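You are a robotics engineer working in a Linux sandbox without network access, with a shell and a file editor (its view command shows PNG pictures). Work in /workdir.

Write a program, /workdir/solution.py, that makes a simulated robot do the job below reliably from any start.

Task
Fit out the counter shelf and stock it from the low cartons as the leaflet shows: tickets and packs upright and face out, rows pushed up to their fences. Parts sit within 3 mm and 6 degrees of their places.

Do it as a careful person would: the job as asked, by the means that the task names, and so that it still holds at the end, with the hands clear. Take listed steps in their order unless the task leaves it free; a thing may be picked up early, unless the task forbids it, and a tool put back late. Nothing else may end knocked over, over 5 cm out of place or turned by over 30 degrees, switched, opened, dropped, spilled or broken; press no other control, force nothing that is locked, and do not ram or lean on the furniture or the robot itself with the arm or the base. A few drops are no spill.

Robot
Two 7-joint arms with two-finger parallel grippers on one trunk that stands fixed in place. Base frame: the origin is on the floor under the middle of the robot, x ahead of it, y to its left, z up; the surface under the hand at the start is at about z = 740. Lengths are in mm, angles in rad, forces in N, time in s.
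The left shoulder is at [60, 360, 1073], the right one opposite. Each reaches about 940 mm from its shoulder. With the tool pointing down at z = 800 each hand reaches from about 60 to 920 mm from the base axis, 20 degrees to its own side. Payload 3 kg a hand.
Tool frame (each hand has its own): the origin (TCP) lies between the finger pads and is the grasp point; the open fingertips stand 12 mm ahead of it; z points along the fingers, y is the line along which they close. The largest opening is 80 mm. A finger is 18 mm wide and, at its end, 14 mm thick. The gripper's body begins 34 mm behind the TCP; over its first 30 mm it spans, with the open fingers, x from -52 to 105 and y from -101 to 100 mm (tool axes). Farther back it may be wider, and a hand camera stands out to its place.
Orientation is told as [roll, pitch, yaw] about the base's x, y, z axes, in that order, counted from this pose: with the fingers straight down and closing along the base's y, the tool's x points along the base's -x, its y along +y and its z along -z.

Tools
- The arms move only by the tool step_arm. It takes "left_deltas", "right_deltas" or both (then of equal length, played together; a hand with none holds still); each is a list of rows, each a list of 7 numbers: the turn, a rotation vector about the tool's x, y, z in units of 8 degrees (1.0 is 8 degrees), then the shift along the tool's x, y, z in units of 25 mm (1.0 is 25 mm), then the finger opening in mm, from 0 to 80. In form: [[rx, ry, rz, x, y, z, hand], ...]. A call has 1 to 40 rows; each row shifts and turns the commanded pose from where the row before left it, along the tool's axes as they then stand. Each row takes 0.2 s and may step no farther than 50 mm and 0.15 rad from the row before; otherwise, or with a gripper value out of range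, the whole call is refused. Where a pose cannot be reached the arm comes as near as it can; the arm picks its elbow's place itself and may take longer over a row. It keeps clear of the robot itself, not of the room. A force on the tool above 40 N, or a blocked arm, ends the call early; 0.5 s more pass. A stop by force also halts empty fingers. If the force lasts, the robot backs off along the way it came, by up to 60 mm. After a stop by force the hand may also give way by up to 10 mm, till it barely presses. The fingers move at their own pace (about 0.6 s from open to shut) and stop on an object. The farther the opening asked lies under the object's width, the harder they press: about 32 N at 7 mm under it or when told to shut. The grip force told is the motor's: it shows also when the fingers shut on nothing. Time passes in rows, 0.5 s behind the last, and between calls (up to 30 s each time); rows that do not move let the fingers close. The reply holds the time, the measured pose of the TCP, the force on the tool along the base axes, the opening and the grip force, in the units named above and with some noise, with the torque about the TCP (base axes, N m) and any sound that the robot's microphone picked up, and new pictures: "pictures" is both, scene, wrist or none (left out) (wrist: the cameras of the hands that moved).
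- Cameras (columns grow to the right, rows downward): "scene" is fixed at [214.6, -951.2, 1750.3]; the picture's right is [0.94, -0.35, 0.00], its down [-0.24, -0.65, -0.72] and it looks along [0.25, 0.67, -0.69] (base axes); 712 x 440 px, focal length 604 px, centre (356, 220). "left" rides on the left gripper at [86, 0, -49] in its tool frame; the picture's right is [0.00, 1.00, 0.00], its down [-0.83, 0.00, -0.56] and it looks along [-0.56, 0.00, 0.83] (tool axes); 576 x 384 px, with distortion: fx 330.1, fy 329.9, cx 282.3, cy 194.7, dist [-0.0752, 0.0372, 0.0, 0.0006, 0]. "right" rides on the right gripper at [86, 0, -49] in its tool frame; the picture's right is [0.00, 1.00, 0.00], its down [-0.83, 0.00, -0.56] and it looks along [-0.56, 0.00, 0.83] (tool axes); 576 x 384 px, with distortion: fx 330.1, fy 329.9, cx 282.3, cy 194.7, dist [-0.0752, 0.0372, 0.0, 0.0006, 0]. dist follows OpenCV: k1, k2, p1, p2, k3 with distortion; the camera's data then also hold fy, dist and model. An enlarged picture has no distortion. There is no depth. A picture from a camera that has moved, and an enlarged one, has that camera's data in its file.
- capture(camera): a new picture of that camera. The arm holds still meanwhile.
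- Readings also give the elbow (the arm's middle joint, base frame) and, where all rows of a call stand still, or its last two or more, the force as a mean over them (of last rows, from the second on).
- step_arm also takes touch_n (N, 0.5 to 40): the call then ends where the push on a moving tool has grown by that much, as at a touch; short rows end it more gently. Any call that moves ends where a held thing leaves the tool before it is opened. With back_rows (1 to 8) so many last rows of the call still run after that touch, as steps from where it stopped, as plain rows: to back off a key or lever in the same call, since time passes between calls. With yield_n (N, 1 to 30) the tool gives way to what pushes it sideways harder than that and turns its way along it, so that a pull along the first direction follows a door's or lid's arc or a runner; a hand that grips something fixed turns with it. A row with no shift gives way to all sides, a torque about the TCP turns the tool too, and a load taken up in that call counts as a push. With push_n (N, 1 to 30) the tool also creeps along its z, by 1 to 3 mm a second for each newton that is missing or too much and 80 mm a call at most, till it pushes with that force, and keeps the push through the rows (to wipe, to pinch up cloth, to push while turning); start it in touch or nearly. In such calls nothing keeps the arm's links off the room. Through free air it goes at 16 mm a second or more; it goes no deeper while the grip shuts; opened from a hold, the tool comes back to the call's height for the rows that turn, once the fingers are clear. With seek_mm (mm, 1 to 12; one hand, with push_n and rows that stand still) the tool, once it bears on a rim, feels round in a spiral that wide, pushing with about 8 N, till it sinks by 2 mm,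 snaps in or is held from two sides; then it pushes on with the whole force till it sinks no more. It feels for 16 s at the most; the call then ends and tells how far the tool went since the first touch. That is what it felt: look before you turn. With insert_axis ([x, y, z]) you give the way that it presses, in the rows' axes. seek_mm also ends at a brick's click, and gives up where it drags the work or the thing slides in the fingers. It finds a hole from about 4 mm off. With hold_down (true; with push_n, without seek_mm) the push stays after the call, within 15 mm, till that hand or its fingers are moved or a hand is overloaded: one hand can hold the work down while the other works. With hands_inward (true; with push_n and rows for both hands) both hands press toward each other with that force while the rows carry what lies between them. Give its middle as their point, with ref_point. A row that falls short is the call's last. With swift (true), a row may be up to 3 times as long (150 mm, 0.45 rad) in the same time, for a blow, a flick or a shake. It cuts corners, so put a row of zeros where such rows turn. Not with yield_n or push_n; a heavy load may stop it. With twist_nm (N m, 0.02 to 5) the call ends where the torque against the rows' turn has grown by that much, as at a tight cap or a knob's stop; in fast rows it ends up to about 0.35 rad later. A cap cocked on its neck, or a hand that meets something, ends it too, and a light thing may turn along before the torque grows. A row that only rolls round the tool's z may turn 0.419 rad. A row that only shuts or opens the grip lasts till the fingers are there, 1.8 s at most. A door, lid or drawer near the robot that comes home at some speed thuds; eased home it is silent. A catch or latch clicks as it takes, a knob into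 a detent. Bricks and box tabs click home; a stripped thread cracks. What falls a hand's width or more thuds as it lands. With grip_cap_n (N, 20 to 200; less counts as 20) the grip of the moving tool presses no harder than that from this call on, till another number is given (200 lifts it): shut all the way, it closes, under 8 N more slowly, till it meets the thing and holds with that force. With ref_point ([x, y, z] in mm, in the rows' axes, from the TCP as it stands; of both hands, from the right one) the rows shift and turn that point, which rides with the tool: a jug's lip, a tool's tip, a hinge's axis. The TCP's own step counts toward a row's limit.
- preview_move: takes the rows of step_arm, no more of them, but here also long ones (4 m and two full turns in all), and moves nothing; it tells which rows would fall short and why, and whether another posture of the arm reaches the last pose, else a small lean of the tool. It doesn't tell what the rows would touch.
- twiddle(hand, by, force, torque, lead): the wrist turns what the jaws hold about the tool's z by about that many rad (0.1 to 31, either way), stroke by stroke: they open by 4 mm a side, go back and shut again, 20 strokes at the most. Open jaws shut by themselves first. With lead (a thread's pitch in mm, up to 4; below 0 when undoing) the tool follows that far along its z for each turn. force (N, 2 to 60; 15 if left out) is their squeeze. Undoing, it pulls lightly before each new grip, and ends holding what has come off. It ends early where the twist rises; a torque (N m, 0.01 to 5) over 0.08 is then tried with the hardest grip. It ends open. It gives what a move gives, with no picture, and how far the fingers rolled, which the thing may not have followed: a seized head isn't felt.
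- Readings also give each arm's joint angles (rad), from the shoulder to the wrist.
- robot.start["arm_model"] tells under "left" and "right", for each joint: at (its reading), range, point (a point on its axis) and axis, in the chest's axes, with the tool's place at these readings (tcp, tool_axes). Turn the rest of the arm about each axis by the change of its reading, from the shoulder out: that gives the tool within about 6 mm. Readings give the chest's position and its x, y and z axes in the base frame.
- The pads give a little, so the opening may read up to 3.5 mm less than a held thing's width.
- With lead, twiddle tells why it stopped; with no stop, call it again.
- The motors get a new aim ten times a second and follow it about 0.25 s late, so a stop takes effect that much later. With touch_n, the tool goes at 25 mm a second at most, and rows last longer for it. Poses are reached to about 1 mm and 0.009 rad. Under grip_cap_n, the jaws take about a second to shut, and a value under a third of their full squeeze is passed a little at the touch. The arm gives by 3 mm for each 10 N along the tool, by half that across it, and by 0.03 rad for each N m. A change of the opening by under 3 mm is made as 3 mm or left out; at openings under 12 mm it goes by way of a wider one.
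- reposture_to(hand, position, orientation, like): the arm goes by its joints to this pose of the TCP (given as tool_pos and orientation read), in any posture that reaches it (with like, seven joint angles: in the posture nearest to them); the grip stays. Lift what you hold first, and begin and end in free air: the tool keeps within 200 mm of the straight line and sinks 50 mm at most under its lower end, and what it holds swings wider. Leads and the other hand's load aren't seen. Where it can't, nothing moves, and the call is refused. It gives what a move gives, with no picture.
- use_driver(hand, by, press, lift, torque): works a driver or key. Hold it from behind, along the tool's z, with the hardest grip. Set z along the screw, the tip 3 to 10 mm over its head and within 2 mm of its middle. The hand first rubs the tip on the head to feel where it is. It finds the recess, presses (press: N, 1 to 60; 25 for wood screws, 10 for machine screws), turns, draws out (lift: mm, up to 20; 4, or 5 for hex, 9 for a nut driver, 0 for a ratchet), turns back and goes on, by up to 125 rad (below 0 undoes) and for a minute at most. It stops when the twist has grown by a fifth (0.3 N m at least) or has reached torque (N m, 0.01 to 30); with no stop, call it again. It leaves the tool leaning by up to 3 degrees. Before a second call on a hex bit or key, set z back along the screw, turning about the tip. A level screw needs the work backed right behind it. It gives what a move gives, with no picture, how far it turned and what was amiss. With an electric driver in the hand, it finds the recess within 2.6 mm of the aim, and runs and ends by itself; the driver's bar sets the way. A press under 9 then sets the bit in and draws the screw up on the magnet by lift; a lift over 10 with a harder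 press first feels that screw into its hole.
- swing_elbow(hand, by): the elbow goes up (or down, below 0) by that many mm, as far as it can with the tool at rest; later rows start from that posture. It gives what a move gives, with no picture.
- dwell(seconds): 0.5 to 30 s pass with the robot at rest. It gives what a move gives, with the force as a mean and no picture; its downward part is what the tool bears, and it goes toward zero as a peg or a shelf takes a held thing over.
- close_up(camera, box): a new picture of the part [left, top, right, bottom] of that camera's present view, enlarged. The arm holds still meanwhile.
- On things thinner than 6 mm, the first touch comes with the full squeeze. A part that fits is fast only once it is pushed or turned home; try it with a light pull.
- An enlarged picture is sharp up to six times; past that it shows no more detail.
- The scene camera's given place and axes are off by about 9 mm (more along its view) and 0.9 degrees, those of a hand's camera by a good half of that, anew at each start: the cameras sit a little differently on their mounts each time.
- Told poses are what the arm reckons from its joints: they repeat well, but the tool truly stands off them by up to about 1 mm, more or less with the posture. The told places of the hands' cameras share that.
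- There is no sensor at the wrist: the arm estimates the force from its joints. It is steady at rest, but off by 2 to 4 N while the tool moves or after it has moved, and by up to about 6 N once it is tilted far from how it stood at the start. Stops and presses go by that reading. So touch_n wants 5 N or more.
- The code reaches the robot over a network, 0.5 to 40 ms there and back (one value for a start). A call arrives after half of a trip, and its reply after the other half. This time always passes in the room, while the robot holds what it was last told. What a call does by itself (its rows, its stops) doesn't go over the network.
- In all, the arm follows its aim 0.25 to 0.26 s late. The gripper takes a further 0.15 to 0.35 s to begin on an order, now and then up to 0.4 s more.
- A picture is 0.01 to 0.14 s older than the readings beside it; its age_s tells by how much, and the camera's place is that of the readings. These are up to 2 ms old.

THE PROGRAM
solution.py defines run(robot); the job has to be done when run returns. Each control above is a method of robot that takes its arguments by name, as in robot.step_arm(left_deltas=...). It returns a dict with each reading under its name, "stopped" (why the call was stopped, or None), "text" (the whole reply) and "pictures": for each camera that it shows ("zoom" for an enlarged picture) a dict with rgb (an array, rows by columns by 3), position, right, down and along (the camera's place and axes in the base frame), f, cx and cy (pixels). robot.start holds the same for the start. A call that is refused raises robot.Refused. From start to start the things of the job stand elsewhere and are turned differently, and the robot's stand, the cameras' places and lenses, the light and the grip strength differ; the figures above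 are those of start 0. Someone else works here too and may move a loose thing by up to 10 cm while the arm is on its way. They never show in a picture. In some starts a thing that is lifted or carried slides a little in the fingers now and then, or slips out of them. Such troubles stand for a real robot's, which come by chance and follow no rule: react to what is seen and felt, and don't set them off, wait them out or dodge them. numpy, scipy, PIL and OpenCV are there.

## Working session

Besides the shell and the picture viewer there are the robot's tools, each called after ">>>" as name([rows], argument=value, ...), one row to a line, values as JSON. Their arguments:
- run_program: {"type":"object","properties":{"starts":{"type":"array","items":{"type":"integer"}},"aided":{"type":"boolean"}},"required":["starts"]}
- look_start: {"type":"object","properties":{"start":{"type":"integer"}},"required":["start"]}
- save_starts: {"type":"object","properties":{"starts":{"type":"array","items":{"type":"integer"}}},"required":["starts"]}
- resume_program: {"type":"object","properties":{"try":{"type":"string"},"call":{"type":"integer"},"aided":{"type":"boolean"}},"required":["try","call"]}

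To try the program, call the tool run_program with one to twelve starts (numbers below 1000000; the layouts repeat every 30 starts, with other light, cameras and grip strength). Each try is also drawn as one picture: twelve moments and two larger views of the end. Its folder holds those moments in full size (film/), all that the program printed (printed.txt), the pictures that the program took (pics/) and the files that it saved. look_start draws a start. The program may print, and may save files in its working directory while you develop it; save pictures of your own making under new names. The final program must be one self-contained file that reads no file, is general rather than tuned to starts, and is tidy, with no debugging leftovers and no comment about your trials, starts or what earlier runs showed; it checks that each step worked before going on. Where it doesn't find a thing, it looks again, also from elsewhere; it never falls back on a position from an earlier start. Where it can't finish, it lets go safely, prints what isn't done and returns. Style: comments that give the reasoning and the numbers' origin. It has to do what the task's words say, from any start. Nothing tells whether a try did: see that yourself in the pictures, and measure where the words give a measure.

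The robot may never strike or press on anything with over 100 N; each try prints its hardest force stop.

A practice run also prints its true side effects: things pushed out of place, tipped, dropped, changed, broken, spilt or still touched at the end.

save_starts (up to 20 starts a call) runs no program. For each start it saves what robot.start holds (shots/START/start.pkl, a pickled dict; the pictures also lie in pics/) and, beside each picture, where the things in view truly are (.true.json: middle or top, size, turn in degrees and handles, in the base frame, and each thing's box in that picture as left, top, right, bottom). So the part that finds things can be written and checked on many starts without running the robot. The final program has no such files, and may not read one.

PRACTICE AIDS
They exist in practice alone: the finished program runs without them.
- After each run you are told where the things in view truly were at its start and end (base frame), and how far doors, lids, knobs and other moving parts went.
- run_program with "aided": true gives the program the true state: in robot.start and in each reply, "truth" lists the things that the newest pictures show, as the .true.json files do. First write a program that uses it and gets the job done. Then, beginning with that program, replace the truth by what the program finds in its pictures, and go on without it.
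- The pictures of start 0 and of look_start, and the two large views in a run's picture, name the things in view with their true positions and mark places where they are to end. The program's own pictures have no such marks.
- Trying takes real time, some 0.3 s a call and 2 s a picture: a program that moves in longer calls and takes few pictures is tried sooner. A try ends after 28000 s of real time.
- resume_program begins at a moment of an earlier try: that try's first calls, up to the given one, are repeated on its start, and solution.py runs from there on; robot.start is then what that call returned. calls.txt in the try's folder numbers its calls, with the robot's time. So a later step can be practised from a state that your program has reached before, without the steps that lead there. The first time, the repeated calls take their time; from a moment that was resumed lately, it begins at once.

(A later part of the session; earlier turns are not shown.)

```bash
cd /workdir && wc -l src/*.py && cat src/60_job.py
```

```text
  316 src/10_base.py
  229 src/20_shelf.py
  154 src/30_things.py
  168 src/40_handling.py
  195 src/45_finding.py
  165 src/50_righting.py
  423 src/60_job.py
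 1650 total


# ---------------------------------------------------------------- the job

FENCE_X = -2.1             # midway between the front rail and the deck
RACK_X = -122.0            # about where the rack's middle is, from the shelf
ATTEMPTS = 5

# A lavender pack is so tall that fingers cannot push it low enough: it would tip. So it is set
# down leaning back by this much, which makes room for the front finger, and rocks upright against
# the row as the fingers leave.
LEAN = np.radians(13)

# The leaflet's steps in their order: what goes where, in the shelf's frame.
STEPS = [*((DIVIDER, DECK_DEPTH / 2, y) for y in GROOVES),
         *((kind, FENCE_X, y) for kind, y in zip((LONG_FENCE, SHORT_FENCE, LONG_FENCE), LANES)),
         *((kind, HOLDER_X, y) for kind, y in zip(TICKETS, LANES)),
         *((kind, (i + 0.5) * kind.thickness, y)
           for kind, y, count in zip(PACKS, LANES, (3, 3, 4)) for i in range(count))]

# A thing that was seen to stand. Only the best sightings of a kind are sure; the others are
# kept in case one of those proves wrong.
Thing = namedtuple("Thing", "kind frame sure")


class Job:
    def __init__(self, robot):
        self.robot = robot
        self.arms = [Arm(robot, "left"), Arm(robot, "right")]
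        self.shelf = Frame.at(500, 40, DECK_Z)
        self.active, self.parked = None, set()
        self.standing = []       # things that wait to be taken
        self.placed = {}         # seat: the kind there, and its frame in the shelf's
        self.strays = []         # things that fell: their kind, and where they last were
        self.homes = {}          # kind: where the last one was taken from

    # ---- sharing the room between the arms

    def use(self, arm):
        """Sends the other arm out of the way, to its own side and with its elbow up."""
        for other in self.arms:
            if other is not arm and other not in self.parked:
                other.move(*other.way_to(hand(400, other.side * 620, 1050, -other.side * 0.8), 950))
                other.take_posture(ELBOW_UP)
                self.parked.add(other)
        self.parked.discard(arm)
        self.active = arm
        return arm

    def nearest(self, *places):
        return min(self.arms, key=lambda arm: max(map(arm.stretch, places)))

    def worker(self, place):
        """The nearer arm, unless the place is too close under its shoulder."""
        return min(self.arms, key=lambda arm: max(arm.stretch(place), REACH * (arm.stretch(place) < NEAR)))

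    def choose_grip(self, kind, frame, goal):
        """The arm and grip for a thing. A plate is taken off its middle, so that the camera sees
        past its end; a pack only where the arm would not reach it or its goal otherwise."""
        if kind.is_pack:
            first = self.nearest(goal if self.between_cartons(frame) else frame)
            alongs = np.array([0, 0.25, -0.25]) * kind.length
        else:
            first, alongs = self.nearest(frame, goal), [max(0, kind.length / 2 - 60)]

        def drawbacks(way):
            arm, grip = way
            return not arm.reaches(frame @ grip), arm is not first, not arm.reaches(goal @ grip)

        return min(((arm, grip_on(arm, kind, along)) for along in alongs for arm in self.arms),
                   key=drawbacks)

    # ---- finding things

    def between_cartons(self, frame):
        return abs(self.shelf.inverse()(frame.origin)[1]) < SHELF_HALF

    def on_shelf(self, frame):
        return self.between_cartons(frame) and self.shelf.inverse()(frame.origin)[0] > -40

    def missing(self, kind):
        return sum(other is kind and (x, y) not in self.placed for other, x, y in STEPS)

    def boxes(self):
        """Boxes round all loose things whose places are known."""
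        return [*(kind.box(frame) for kind, frame, sure in self.standing if sure),
                *(kind.box(self.shelf @ seat) for kind, seat in self.placed.values())]

    def forget(self, kind, frame):
        """Drops all sightings within a thing's outline."""
        room = (kind.thickness / 2 + 12, kind.length / 2)
        self.standing = [thing for thing in self.standing
                         if np.any(abs(frame.inverse()(thing.frame.origin)[:2]) > room)]

    def survey(self, packs, shift):
        """Notes roughly where all packs or all plates stand, from high above the cartons or the rack."""
        found = {kind: [] for kind in KINDS if kind.is_pack == packs and self.missing(kind)}
        for x, y in ((40, 370), (40, -350)) if packs else ((-135, 0),):
            middle = self.shelf @ Frame([x + shift[0], y + shift[1], 0])
            arm = self.use(self.nearest(middle))
            picture = arm.look_down(middle.at_height(1150 if packs else 1100).origin,
                                    0 if packs else arm.side * np.pi / 2)
            for kind in found:
                if packs:
                    seen = sightings(picture, kind, middle.at_height(CARTON_Z + kind.height), (290, 130), 0.45, 4)
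                    seen = [sighting for sighting in seen if genuine(picture, kind, *sighting)]
                else:
                    seen = sightings(picture, kind, middle.at_height(RACK_Z + kind.height), (110, 230), 0.15, 5)
                    seen = [sighting for sighting in seen if sighting[0] > 0.55 * seen[0][0]]
                found[kind] += [(score, frame) for score, frame in seen
                                if not (self.between_cartons if packs else self.on_shelf)(frame)]
        self.standing = [thing for thing in self.standing if thing.kind.is_pack and self.between_cartons(thing.frame)]
        for kind, seen in found.items():
            for rank, (_, frame) in enumerate(sorted(seen, key=lambda sighting: -sighting[0])):
                self.standing.append(Thing(kind, frame, rank < self.missing(kind)))

    def pick(self, kind, frame, goal):
        """Measures the thing that was seen here and takes it; returns the arm, or None if it is gone."""
        arm = None
        while frame:
            chosen, grip = self.choose_grip(kind, frame, goal)
            if chosen is arm:
                self.forget(kind, frame)
                self.homes[kind] = frame
                take(arm, kind, frame, grip)
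                return arm
            arm = self.use(chosen)
            frame = inspect(arm, kind, frame)
        return None

    def fetch(self, kind, spot):
        """Finds a thing of this kind and takes it; returns the arm that holds it."""
        goal, gone = self.shelf @ spot, []

        def order(thing):
            # The front of a lane is the easiest to reach, so it gets the packs from farthest away.
            if kind.is_pack:
                return not thing.sure, not self.on_shelf(thing.frame), -self.nearest(thing.frame).stretch(goal)
            return not thing.sure, abs(thing.frame.origin[1] - goal.origin[1]) * (self.missing(kind) > 1)

        for shift in (None, (0, 0), (-70, 70), (70, -70)):
            if shift:
                self.survey(kind.is_pack, shift)
            for thing in sorted((thing for thing in self.standing if thing.kind is kind), key=order):
                self.standing.remove(thing)
                arm = self.pick(kind, thing.frame, goal)
                if arm:
                    return arm
                gone.append(thing.frame)
        raise Astray("it was not found", kind, (gone or [self.homes.get(kind, self.shelf @ Frame([RACK_X, 0, 0]))])[0])

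    # ---- things that fell

    def search(self, kind, last):
        """The frame of a stray thing, looked for where it last was and then all round there."""
        for shift in ((0, 0), (150, 0), (0, 170), (0, -170), (-150, 0)):
            near = last.shifted([*shift, 0])
            for _ in range(2):
                frame = locate(self.use(self.worker(near)), kind, near, self.boxes())
                if not frame:
                    break
                middle = frame([0, 0, -kind.height / 2])
                if np.linalg.norm((middle - near.origin)[:2]) < 70:
                    return frame
                near = Frame(middle, last.axes)
        raise Trouble("it is lost")

    def set_aside(self, thing):
        """Moves a pack out of its carton onto the rack, which is empty by now."""
        self.standing.remove(thing)
        arm = self.pick(thing.kind, thing.frame, thing.frame)
        if arm:
            spots = [arm.shelf @ Frame.at(RACK_X, arm.side * y, thing.kind.height - SEAT_DEPTH, arm.side * np.pi / 2)
                     for y in range(150, -151, -60)]
            stand(arm, min(spots, key=lambda spot: (covered(spot([[0, 0, -40]]), self.boxes()),
                                                    not arm.reaches(spot @ arm.load.grip))), 0)
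            self.standing.append(Thing(thing.kind, min(spots, key=lambda spot: np.linalg.norm(spot.origin - arm.pose.origin)), True))

    def right_pack(self, kind, frame, tries):
        """One move toward standing a pack up."""
        arm, middle = self.active, frame @ Frame([0, 0, -kind.height / 2])
        if abs(lean_of(frame)) < 0.9 and tries < 3:
            return tip_up(arm, kind, frame)
        # Rolling it up takes the whole carton: the pack's foot has to lie in the middle of it.
        guess = Frame.at(*middle.origin[:2], BENCH_Z + CARTON.height, np.pi / 2)
        picture = arm.look_down(middle.at_height(1150).origin)
        score, carton = sightings(picture, CARTON, guess, (60, 150), 0.45)[0]
        log('CARTON', score, carton.origin, np.degrees(carton.yaw))
        others = [thing for thing in self.standing
                  if thing.sure and np.all(abs(carton.inverse()(thing.frame.origin)[:2]) < (80, 170))]
        for thing in others:
            self.set_aside(thing)
        way = carton.axes[:, 1] * np.sign(carton.axes[:, 1] @ frame.axes[:, 2])
        shift = (carton.origin + (kind.height / 2 + 8) * way - middle.origin) * [1, 1, 0]
        if others:
            return
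        if score > 0.15 and np.linalg.norm(shift) > 12:
            press(arm, kind, middle.origin + kind.thickness / 2 * UP, heading(frame))
            turn = Frame.at(yaw=wrap(carton.yaw + np.pi / 2 - heading(frame), np.pi))
            drag(arm, Frame(arm.pose.origin + shift, turn.axes @ arm.pose.axes))
        else:
            roll_up(arm, kind, frame)
            self.use(None)

    def right_plate(self, kind, frame):
        """One move toward standing a plate in the rack again; returns where to look for it next."""
        arm, home = self.active, self.homes.get(kind)
        boxes = [*self.boxes(), (self.shelf @ Frame([61, 0, -20]), (95, SHELF_HALF, 14))]
        flat = abs(lean_of(frame)) > 1.1
        ways = [frame] if kind in TICKETS else [frame, frame @ HALF_TURN]
        for way in ways * flat:
            grip = edge_grip(arm, kind, way, boxes)
            if grip:
                other = self.arms[arm is self.arms[0]]
                take_flat(arm, kind, way, grip, home)
                self.parked.clear()
                hand_over(arm, other, home)
                put_back(self.use(other))
                return home
        if not flat and pull_up(arm, kind, frame, home, boxes):
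            put_back(arm)
            return home
        # No room for the fingers: it is dragged to the nearest place where there is.
        face = frame(grid([0], np.linspace(-0.5, 0.5, 20) * kind.length)[0]
                     + np.linspace(0, -kind.height, 12)[:, None, None] * UP).reshape(-1, 3)
        for shift in sorted(grid(range(-60, 61, 15), range(-80, 81, 40)).reshape(-1, 3), key=np.linalg.norm)[1:]:
            if (self.shelf.inverse()(face + shift)[:, 0].min() > RACK_X - 70
                    and not covered(face + shift, self.boxes())
                    and any(edge_grip(arm, kind, way.shifted(0.8 * shift), boxes) for way in ways)):
                press(arm, kind, face.mean(0), heading(frame))
                drag(arm, arm.pose.shifted(shift))
                return frame.shifted(shift)
        raise Trouble("there is no room to take it")

    def recover(self):
        """Stands up all stray things, so that they can be taken as before."""
        for tries in range(10):
            if not self.strays:
                return
            kind, last = self.strays[-1]
            frame = self.search(kind, last)
            middle = frame @ Frame([0, 0, -kind.height / 2])
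            self.strays[-1] = kind, middle
            upright = abs(lean_of(frame)) < 0.17 and (kind.is_pack or not self.on_shelf(frame))
            seen = upright and inspect(self.active, kind, Frame.at(*frame.origin, heading(frame)), (10, 15))
            if seen:
                if kind.is_pack:
                    floors = np.array([CARTON_Z, DECK_Z - SEAT_DEPTH, DECK_Z] if self.between_cartons(seen) else [CARTON_Z])
                    seen = seen.at_height(min(floors + kind.height, key=lambda z: abs(z - 2 - seen.origin[2])))
                else:
                    seen = seen.shifted(gauge(self.active, kind, seen)[1] * UP)
                self.standing.insert(0, Thing(kind, seen, True))
                self.strays.pop()
            elif kind.is_pack:
                self.right_pack(kind, frame, tries)
            else:
                self.strays[-1] = kind, self.right_plate(kind, frame)
        raise Trouble("it could not be stood up again")

    # ---- dividers, fences and tickets

    def fit(self, kind, x, y):
        seat = Frame([x, y, kind.height - SEAT_DEPTH])
        if (x, y) not in self.placed:
            arm = self.fetch(kind, seat)
            if kind is DIVIDER:
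                seat = seat @ Frame.at(yaw=arm.side * np.pi / 2)
            if kind in TICKETS:
                # Tickets stand near the bench's edge; they leave it before they are lifted high.
                inward = max(0, RACK_X - self.shelf.inverse()(arm.pose.origin)[0])
                arm.move(arm.pose.shifted(SAG * UP), arm.pose.shifted([inward, 0, SAG]), pace=CARRY_PACE)
            # A divider ends at the back wall, so it comes down past the wall a little in front of it.
            hover = seat.shifted([-6.0 if kind is DIVIDER else 0, 0, SEAT_DEPTH + SAG])
            carry(arm, arm.shelf @ hover)
            if arm.feel(arm.shelf @ hover @ arm.load.grip, touch_n=8):
                raise Trouble("something is in the way of its slot")
            boxes = [other.box(arm.shelf @ place) for other, place in [*self.placed.values(), (kind, hover)]]
            place = shelf_in(arm.look(), boxes) @ seat
            held(arm, kind, 'carried')
            slot_in(arm, place)
            self.placed[x, y] = kind, seat
        self.straighten(*self.placed[x, y])

    def straighten(self, kind, seat):
        """A slot has play, and a plate that is let go may tip over to one side of it."""
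        arm = self.use(self.active or self.nearest(self.shelf @ seat))
        place = arm.shelf @ seat
        for attempt in range(8):
            lean, high = gauge(arm, kind, place)
            if abs(high) > 4 or abs(lean) > 8:
                raise Astray("it does not sit in its slot", kind, place)
            if abs(lean) < 2.7 + 0.1 * attempt:
                return
            nudge(arm, kind, place, lean)
        raise Trouble("it leans in its slot")

    # ---- packs

    def check_row(self, arm, kind, seats):
        """Checks that packs stand at these seats; returns how far back from its seat the last is."""
        offsets = []
        for i, seat in enumerate(reversed(seats)):
            place = arm.shelf @ seat
            if i % 2 == 0:       # a picture is sure to show two of them
                picture = arm.look_down(place.origin + VIEW_HEIGHT * UP)
            score, seen = sightings(picture, kind, place, (kind.thickness / 3, 8), 0.08)[0]
            off = place.inverse() @ seen
            log('row', arm.robot.n, round(score, 2), off.origin, round(np.degrees(off.yaw), 1))
            if score < 0.22 or abs(off.yaw) > 0.2:
                raise Astray("it does not stand in its row", kind, place)
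            offsets.append(off.origin[0])
        lane(arm, kind)
        return offsets[0]

    def push(self, kind, seat, gap):
        """Pushes a pack up to its seat from behind, with the fingers spread and as low as the
        gripper's body allows. The hand leans back a little, so that only the tips touch."""
        back, y = seat.origin[0] + kind.thickness / 2, seat.origin[1]
        arm = self.use(self.nearest(self.shelf @ seat))
        low, behind = kind.height - 43, back + gap + 4
        lean = 0.06 if arm.excess(arm.shelf @ hand(behind + 11, y, 100, 0, 0.14)) else 0.14

        def tips(x, z):
            return arm.shelf @ hand(x, y, z, 0, lean) @ Frame([-9, 0, -TIP])

        arm.opening = 0.4 * kind.length
        way = [tips(behind, low)]
        if behind > DECK_DEPTH - 24:
            # Too near the back wall for the fingers: they make room while they go down.
            behind = max(behind - 2, DECK_DEPTH - 23)
            way = [tips(behind, kind.height - 16), tips(DECK_DEPTH - 26, min(kind.height - 22, WALL_HEIGHT + 3)),
                   tips(DECK_DEPTH - 28, low)]
        arm.move(*arm.way_to(tips(behind, kind.height + 20)))
        if arm.feel(*way, touch_n=8) and arm.pose.origin[2] > way[-1].origin[2] + 6:
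            raise Trouble("the fingers did not get behind the row")
        arm.feel(tips(back + 0.3, low), pace=3, touch_n=8)
        log('pushed', arm.pose.origin - tips(back, low).origin)
        arm.move(arm.pose.shifted([3, 0, 2]), arm.pose.shifted([6, 0, 58]), pace=12)

    def stock(self, kind, x, y):
        seat = Frame([x, y, kind.height])
        row = sorted(key for key, (other, _) in self.placed.items() if other is kind and key[0] < x)
        if (x, y) not in self.placed:
            slack = self.placed[row[-1]][1].origin[0] - row[-1][0] if row else 0
            spot = seat.shifted([slack + FINGER_GAP if row else 0, 0, 0])
            leant = seat.shifted([0.3 * len(row), 0, 0]) @ leaning(kind, LEAN)
            leans = kind is LAVENDER and bool(row)
            arm = self.fetch(kind, leant.shifted([slack + 3, 0, 0]) if leans else spot)
            if not arm.reaches(self.shelf @ spot @ arm.load.grip) and kind is not LAVENDER:
                # Too far for this arm: the other takes over from the right lane, which is still empty.
                relay = arm.shelf @ Frame([kind.thickness / 2 + 8, LANES[2], kind.height])
                stand(arm, relay, 0)
                self.standing.append(Thing(kind, relay, True))
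                arm = self.fetch(kind, spot)
            if leans and not arm.excess(arm.shelf @ leant.shifted([slack + 3, 0, 0]) @ arm.load.grip):
                stand(arm, arm.shelf @ leant, 3, slack)
                self.close_up(kind, [*row, (x, y)])
            else:
                stand(arm, arm.shelf @ spot.shifted([0 if row else 0.5, 0, 0]), 3 if row else 5)
                self.placed[x, y] = kind, spot
        row.append((x, y))
        for _ in range(3):
            arm = self.use(self.active or self.nearest(self.shelf @ seat))
            gap = self.placed[x, y][1].origin[0] - x + self.check_row(arm, kind, [self.placed[key][1] for key in row])
            if gap < 2 or (kind is LAVENDER and len(row) < 4):
                return
            self.push(kind, seat, gap)
            self.close_up(kind, row)
        raise Trouble("its row is not pushed up to the fence")

    def close_up(self, kind, row):
        self.placed.update({key: (kind, Frame([*key, kind.height])) for key in row})

    # ---- carrying on after trouble

    def free_hands(self):
        """Puts back what a hand holds, and lifts both hands clear."""
        for arm in sorted(self.arms, key=lambda arm: bool(arm.load)):
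            if arm.load:
                kind, home = arm.load.kind, arm.load.home
                put_back(self.use(arm))
                self.strays = self.strays or [(kind, home)]
            elif arm not in self.parked:
                arm.opening = max(arm.opening, arm.width + 4 * (arm.opening == 0))
                arm.feel(arm.pose.at_height(max(arm.pose.origin[2], CLEAR_Z)), pace=12)

    def do(self, kind, x, y):
        """One step of the leaflet, tried again after trouble; returns what went wrong, or None."""
        problem = None
        for _ in range(ATTEMPTS):
            log('=====', kind.name, x, y)
            try:
                if problem:
                    self.free_hands()
                    self.recover()
                return (self.stock if kind.is_pack else self.fit)(kind, x, y)
            except (Trouble, self.robot.Refused) as trouble:
                problem = trouble
                log('TROUBLE', trouble); print(self.robot.n, kind.name, x, y, trouble)
            if str(problem) == "it is lost":
                break
            if isinstance(problem, Astray):
                self.strays = [stray for stray in self.strays if stray[0].is_pack]
                self.strays.append((problem.kind, problem.frame))
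                self.placed = {key: (other, seat) for key, (other, seat) in self.placed.items()
                               if np.linalg.norm(self.shelf(seat.origin) - problem.frame.origin) > 8}
        self.strays = []
        return problem

    def run(self):
        for arm in self.arms:
            calibrate(self.use(arm))
            self.shelf = arm.shelf
        for kind, x, y in STEPS:
            problem = self.do(kind, x, y)
            if problem:
                print(f"Not done: {kind.name} at {x, y}: {problem}")
                self.free_hands()
        self.use(None)


def run(robot):
    Job(robot).run()
```

```bash
cd /workdir && cat src/50_righting.py; cat dev/exp15.py dev/drops.py dev/x.sh build.sh
```

```text
# ---------------------------------------------------------------- standing it up again

# What the gripper shows from below, in the tool's frame: x from and to, y from and to, z, and
# whether the part moves with the fingers. These are the pads, their flanks, the body and the camera.
UNDERSIDE = ((-9, 9, 0, 14, TIP, 1), (-9, 9, 0, 27, -12, 1), (-18, 18, 0, 101, -35, 0), (-52, 106, 0, 20, -44, 0))
HANDS_APART = 53.0         # two grippers that cross on one thing clear each other at this distance


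def covered(points, boxes):
    """Whether any of the points is in or under one of the boxes."""
    return hidden(points[0] + 1e5 * UP, points, boxes).any()


def collides(pose, opening, boxes):
    points = np.vstack([grid(np.linspace(x0, x1, 24), np.linspace(y0, y1, 18) + moves * opening / 2, z)
                        for x0, x1, y0, y1, z, moves in UNDERSIDE]).reshape(-1, 3)
    return covered(pose(np.vstack([points, points * [1, -1, 1]])), boxes)


def press(arm, kind, point, yaw):
    """Sets the fingertips, spread along a thing, on this point of it; returns their height."""
    pose = min((hand(*point + TIP * UP, yaw + turn) for turn in (0, np.pi)),
               key=lambda pose: abs(arm.angles(pose)[2] + 0.5 * arm.side))
    arm.opening = 0.25 * kind.length
    arm.move(*arm.way_to(pose.at_height(CLEAR_Z - 30)))
    if arm.feel(pose.shifted(12 * UP), touch_n=7) or not arm.feel(pose.shifted(-14 * UP), pace=2, touch_n=5):
        raise Trouble("the fingertips did not come down on it")
    return arm.pose.origin[2] - TIP


def drag(arm, *poses):
    """Takes the thing along under the fingertips, whose rubber holds better than any floor."""
    stopped = arm.feel(*poses, pace=3, push_n=5)
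    arm.move(arm.pose.shifted(20 * UP), pace=4)
    if stopped:
        raise Trouble("it could not be dragged")


def tip_up(arm, kind, frame):
    """Stands a leaning pack up by drawing its highest edge round the edge that it stands on."""
    lean = lean_of(frame)
    if lean < 0:
        frame, lean = frame @ HALF_TURN, -lean
    wide, tall = kind.thickness - 2 * PACK_ROUNDING, kind.height - 2 * PACK_ROUNDING
    span, balance = np.hypot(wide, tall), np.arctan2(wide, tall)
    high = press(arm, kind, frame([-wide / 2, 0, -PACK_ROUNDING]) + PACK_ROUNDING * UP, heading(frame))
    # Pictures make a steep lean look less than it is; then the height of that edge tells it better.
    felt = balance + np.arccos(min((high - CARTON_Z - 2 * PACK_ROUNDING + 1) / span, 1))
    log('TIP', np.degrees(lean), np.degrees(felt), high)
    lean = np.clip(felt, lean, lean + 0.3)

    def edge(angle):
        back = span * np.sin(angle - balance) + 2 * PACK_ROUNDING * angle
        return Frame.at(yaw=heading(frame))([back, 0, span * np.cos(angle - balance)])

    drag(arm, *(arm.pose.shifted(edge(angle) - edge(lean)) for angle in np.linspace(lean, 0, 16)))


def roll_up(arm, kind, frame):
    """Stands a lying pack up on its foot. The tallest does not fit between the fingers, so one
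    fingertip hooks under the top while the other bears on the face near the foot."""
    floor = press(arm, kind, frame([0, 0, -kind.height / 2]) + kind.thickness / 2 * UP, heading(frame)) - kind.thickness
    foot = Frame.at(*frame([0, 0, -kind.height])[:2], floor, np.arctan2(*frame.axes[1::-1, 2]))
    camera = -arm.side * np.sign(foot.axes[0, 0]) * np.pi / 2
    hook, rise = 6.5, kind.thickness - 6.5      # the hooking tip's height, and the other's above it
    spread = min(80, np.hypot(kind.height - 9.5, rise))

    def holding(angle, opening):
        # The hand turns with the pack, but by 0.9 rad at most, or its body would meet the floor.
        edge = Frame([PACK_ROUNDING, 0, PACK_ROUNDING])
        pack = foot @ edge @ Frame.at(-PACK_ROUNDING * angle, pitch=-angle) @ edge.inverse()
        tilt = max(np.arcsin(rise / opening), angle - 0.9)
        return pack @ Frame.at(kind.height, 0, hook, pitch=tilt) @ hand(-opening / 2, 0, TIP, camera)

    last, beyond = holding(0, spread), 8 * foot.axes[:, 0]
    arm.move(arm.pose.shifted(30 * UP))
    arm.opening = spread
    arm.move(*arm.way_to(last.shifted(beyond + 50 * UP)))
    arm.reply = arm.robot.swing_elbow(hand=arm.name, by=-90)     # keeps the wrist off its stop
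    if arm.feel(last.shifted(beyond + 3 * UP), last.shifted(3 * UP), touch_n=8):
        if np.linalg.norm(arm.pose.origin - last.origin) > 7:
            raise Trouble("the fingers did not get round it")
    arm.move(last.shifted(-2 * UP), pace=2)
    for degrees in range(0, 86, 5):
        arm.opening = spread * np.interp(degrees, [50, 75], [1, 0.75])
        pose = holding(np.radians(degrees), arm.opening)
        ease = np.clip(0.25 * (arm.force[2] - 10), -1.5, 3)      # about 10 N keep the foot from sliding
        arm.move((arm.pose @ last.inverse() @ pose).shifted(ease * UP))
        last = pose
    arm.move(arm.pose.shifted(8 * UP), arm.pose.shifted(25 * UP - 3 * beyond), pace=5)


def pull_up(arm, kind, frame, home, boxes):
    """Takes a leaning plate: the open fingers straddle its top, swing it upright and close.
    Returns False if there is no room for that."""
    lean, opening = lean_of(frame), 22
    foot = Frame.at(*frame([0, 0, -kind.height]), heading(frame))

    def straddling(angle, along):
        top = foot @ Frame([kind.height * np.sin(angle), 0, kind.height * np.cos(angle)])
        return top @ grip_on(arm, kind, along).at_height(np.interp(abs(angle), [0, 0.8], [-8, 4]))

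    for along in sorted(np.linspace(-1, 1, 11) * (kind.length / 2 - 2), key=abs):
        way = [straddling(angle, along) for angle in np.linspace(lean, 0, 8)]
        if arm.reaches(way[0]) and not any(collides(pose, opening, boxes) for pose in way):
            break
    else:
        return False
    arm.opening = opening
    arm.move(*arm.way_to(way[0].shifted(45 * UP)))
    arm.feel(way[0], pace=4, touch_n=6)
    if arm.pose.origin[2] > way[0].origin[2] + 5:
        raise Trouble("the fingers did not get round it")
    arm.feel(*way[1:], pace=3, touch_n=8)
    close_on(arm, Load(kind, grip_on(arm, kind, along).at_height(-8), kind.thickness, home), 200)
    return True


def edge_grip(arm, kind, frame, boxes):
    """A grip on a lying plate's top and foot that clears the boxes, in the plate's frame; or None."""
    upper = np.sign(frame.axes[2, 0])
    for along in (28, 45, 60, 10, -5):
        grip = (Frame.at(0, arm.side * along, -kind.height / 2, pitch=upper * np.pi / 2)
                @ hand(0, 0, TIP - kind.thickness / 2 + 0.3, -arm.side * np.pi / 2))
        on_it = max(along, HANDS_APART - along) < kind.length / 2 - 8
        if on_it and arm.reaches(frame @ grip) and not collides(frame @ grip, kind.height + 8, boxes):
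            return grip
    return None


def take_flat(arm, kind, frame, grip, home):
    """Takes a lying plate by its edges, after a touch has told its height exactly."""
    face = frame([0, 0, -kind.height / 2]) + kind.thickness / 2 * UP
    slope = 9 * abs(frame.axes[2, 2] / frame.axes[2, 0])         # a fingertip's side meets it first
    frame = frame.shifted((press(arm, kind, face, heading(frame)) - slope - face[2]) * UP)
    arm.move(arm.pose.shifted(70 * UP))
    arm.opening = kind.height + 8
    arm.move(*arm.way_to((frame @ grip).shifted(60 * UP), 0))
    arm.feel((frame @ grip).shifted(8 * UP), touch_n=7) or arm.feel(frame @ grip, pace=2, touch_n=6)
    if np.linalg.norm(arm.pose.origin - (frame @ grip).origin) > 2.5:
        raise Trouble("the fingers did not get round it")
    close_on(arm, Load(kind, grip, kind.height, frame), 20)


def hand_over(giver, taker, home):
    """Passes a plate that is held by its edges to the other hand, which takes it by its faces.
    Each hand leans by 45 degrees, so that neither wrist is strained."""
    kind, grip = giver.load.kind, giver.load.grip
    upper = np.sign(grip.origin[0])
    meet = Frame.at(430, 0, 1000, roll=giver.side * np.pi / 4) @ Frame.at(yaw=upper * giver.side * np.pi / 2)
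    hold = grip_on(taker, kind, HANDS_APART - giver.side * grip.origin[1])
    giver.move(*giver.way_to(meet @ grip), pace=CARRY_PACE)
    taker.opening = 24
    taker.move(meet @ hold @ Frame([30, 0, -130]), meet @ hold @ Frame([0, 0, -50]))
    try:
        if taker.feel(meet @ hold, touch_n=6):
            raise Trouble("the other hand did not get round it")
        close_on(taker, Load(kind, hold, kind.thickness, home), 200)
        giver.load = None
    finally:
        empty = giver if taker.load else taker
        empty.grip(empty.width + 12)
        empty.move(empty.pose @ Frame([0, 0, -40]), empty.pose @ Frame([40, 0, -130]))
def run(robot):
    job=Job(Spy(robot))
    for arm in job.arms:
        calibrate(job.use(arm)); job.shelf=arm.shelf
    todo=[]
    DROP['test']=lambda arm: bool(todo) and todo.pop()
    for kind,x,y in STEPS[:10]:
        todo[:]=[True]
        p=job.do(kind,x,y)
        if p: print('FAILED',p); break
ATTEMPTS=3
# ---- practice drops: the hand tilts and opens during chosen lifts
_rng=np.random.default_rng()
_carry=carry
DROP=dict(test=lambda arm:False)
def carry(arm, place):
    if not DROP['test'](arm): return _carry(arm, place)
    kind, grip = arm.load.kind, arm.load.grip
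    tallest = DECK_Z + (kind.height if kind.is_pack else DIVIDER.height - SEAT_DEPTH)
    up, *across, _ = arm.way_to(place @ grip, tallest + SAG + kind.height + grip.origin[2])
    tilt=_rng.choice([-1,1])*_rng.uniform(*DROP.get('tilt',(.03,.2)))
    arm.move(up.shifted(-_rng.uniform(0,20)*UP)@Frame.at(roll=tilt),pace=CARRY_PACE)
    arm.load=None; arm.opening=max(12,arm.width+8); arm.step([[0.]*6]*3)
    raise Astray("drop",kind,arm.pose@grip.inverse())
#!/bin/sh
# x.sh EXPFILE : build an experiment
cd /workdir; cat src/*.py dev/debug.py dev/resume.py dev/drops.py $1 > solution.py; python3 -m py_compile solution.py
#!/bin/sh
# ./build.sh [debug]
cd /workdir; if [ -n "$1" ]; then cat src/*.py dev/debug.py > solution.py; else cat src/*.py > solution.py; fi; python3 -m py_compile solution.py
```

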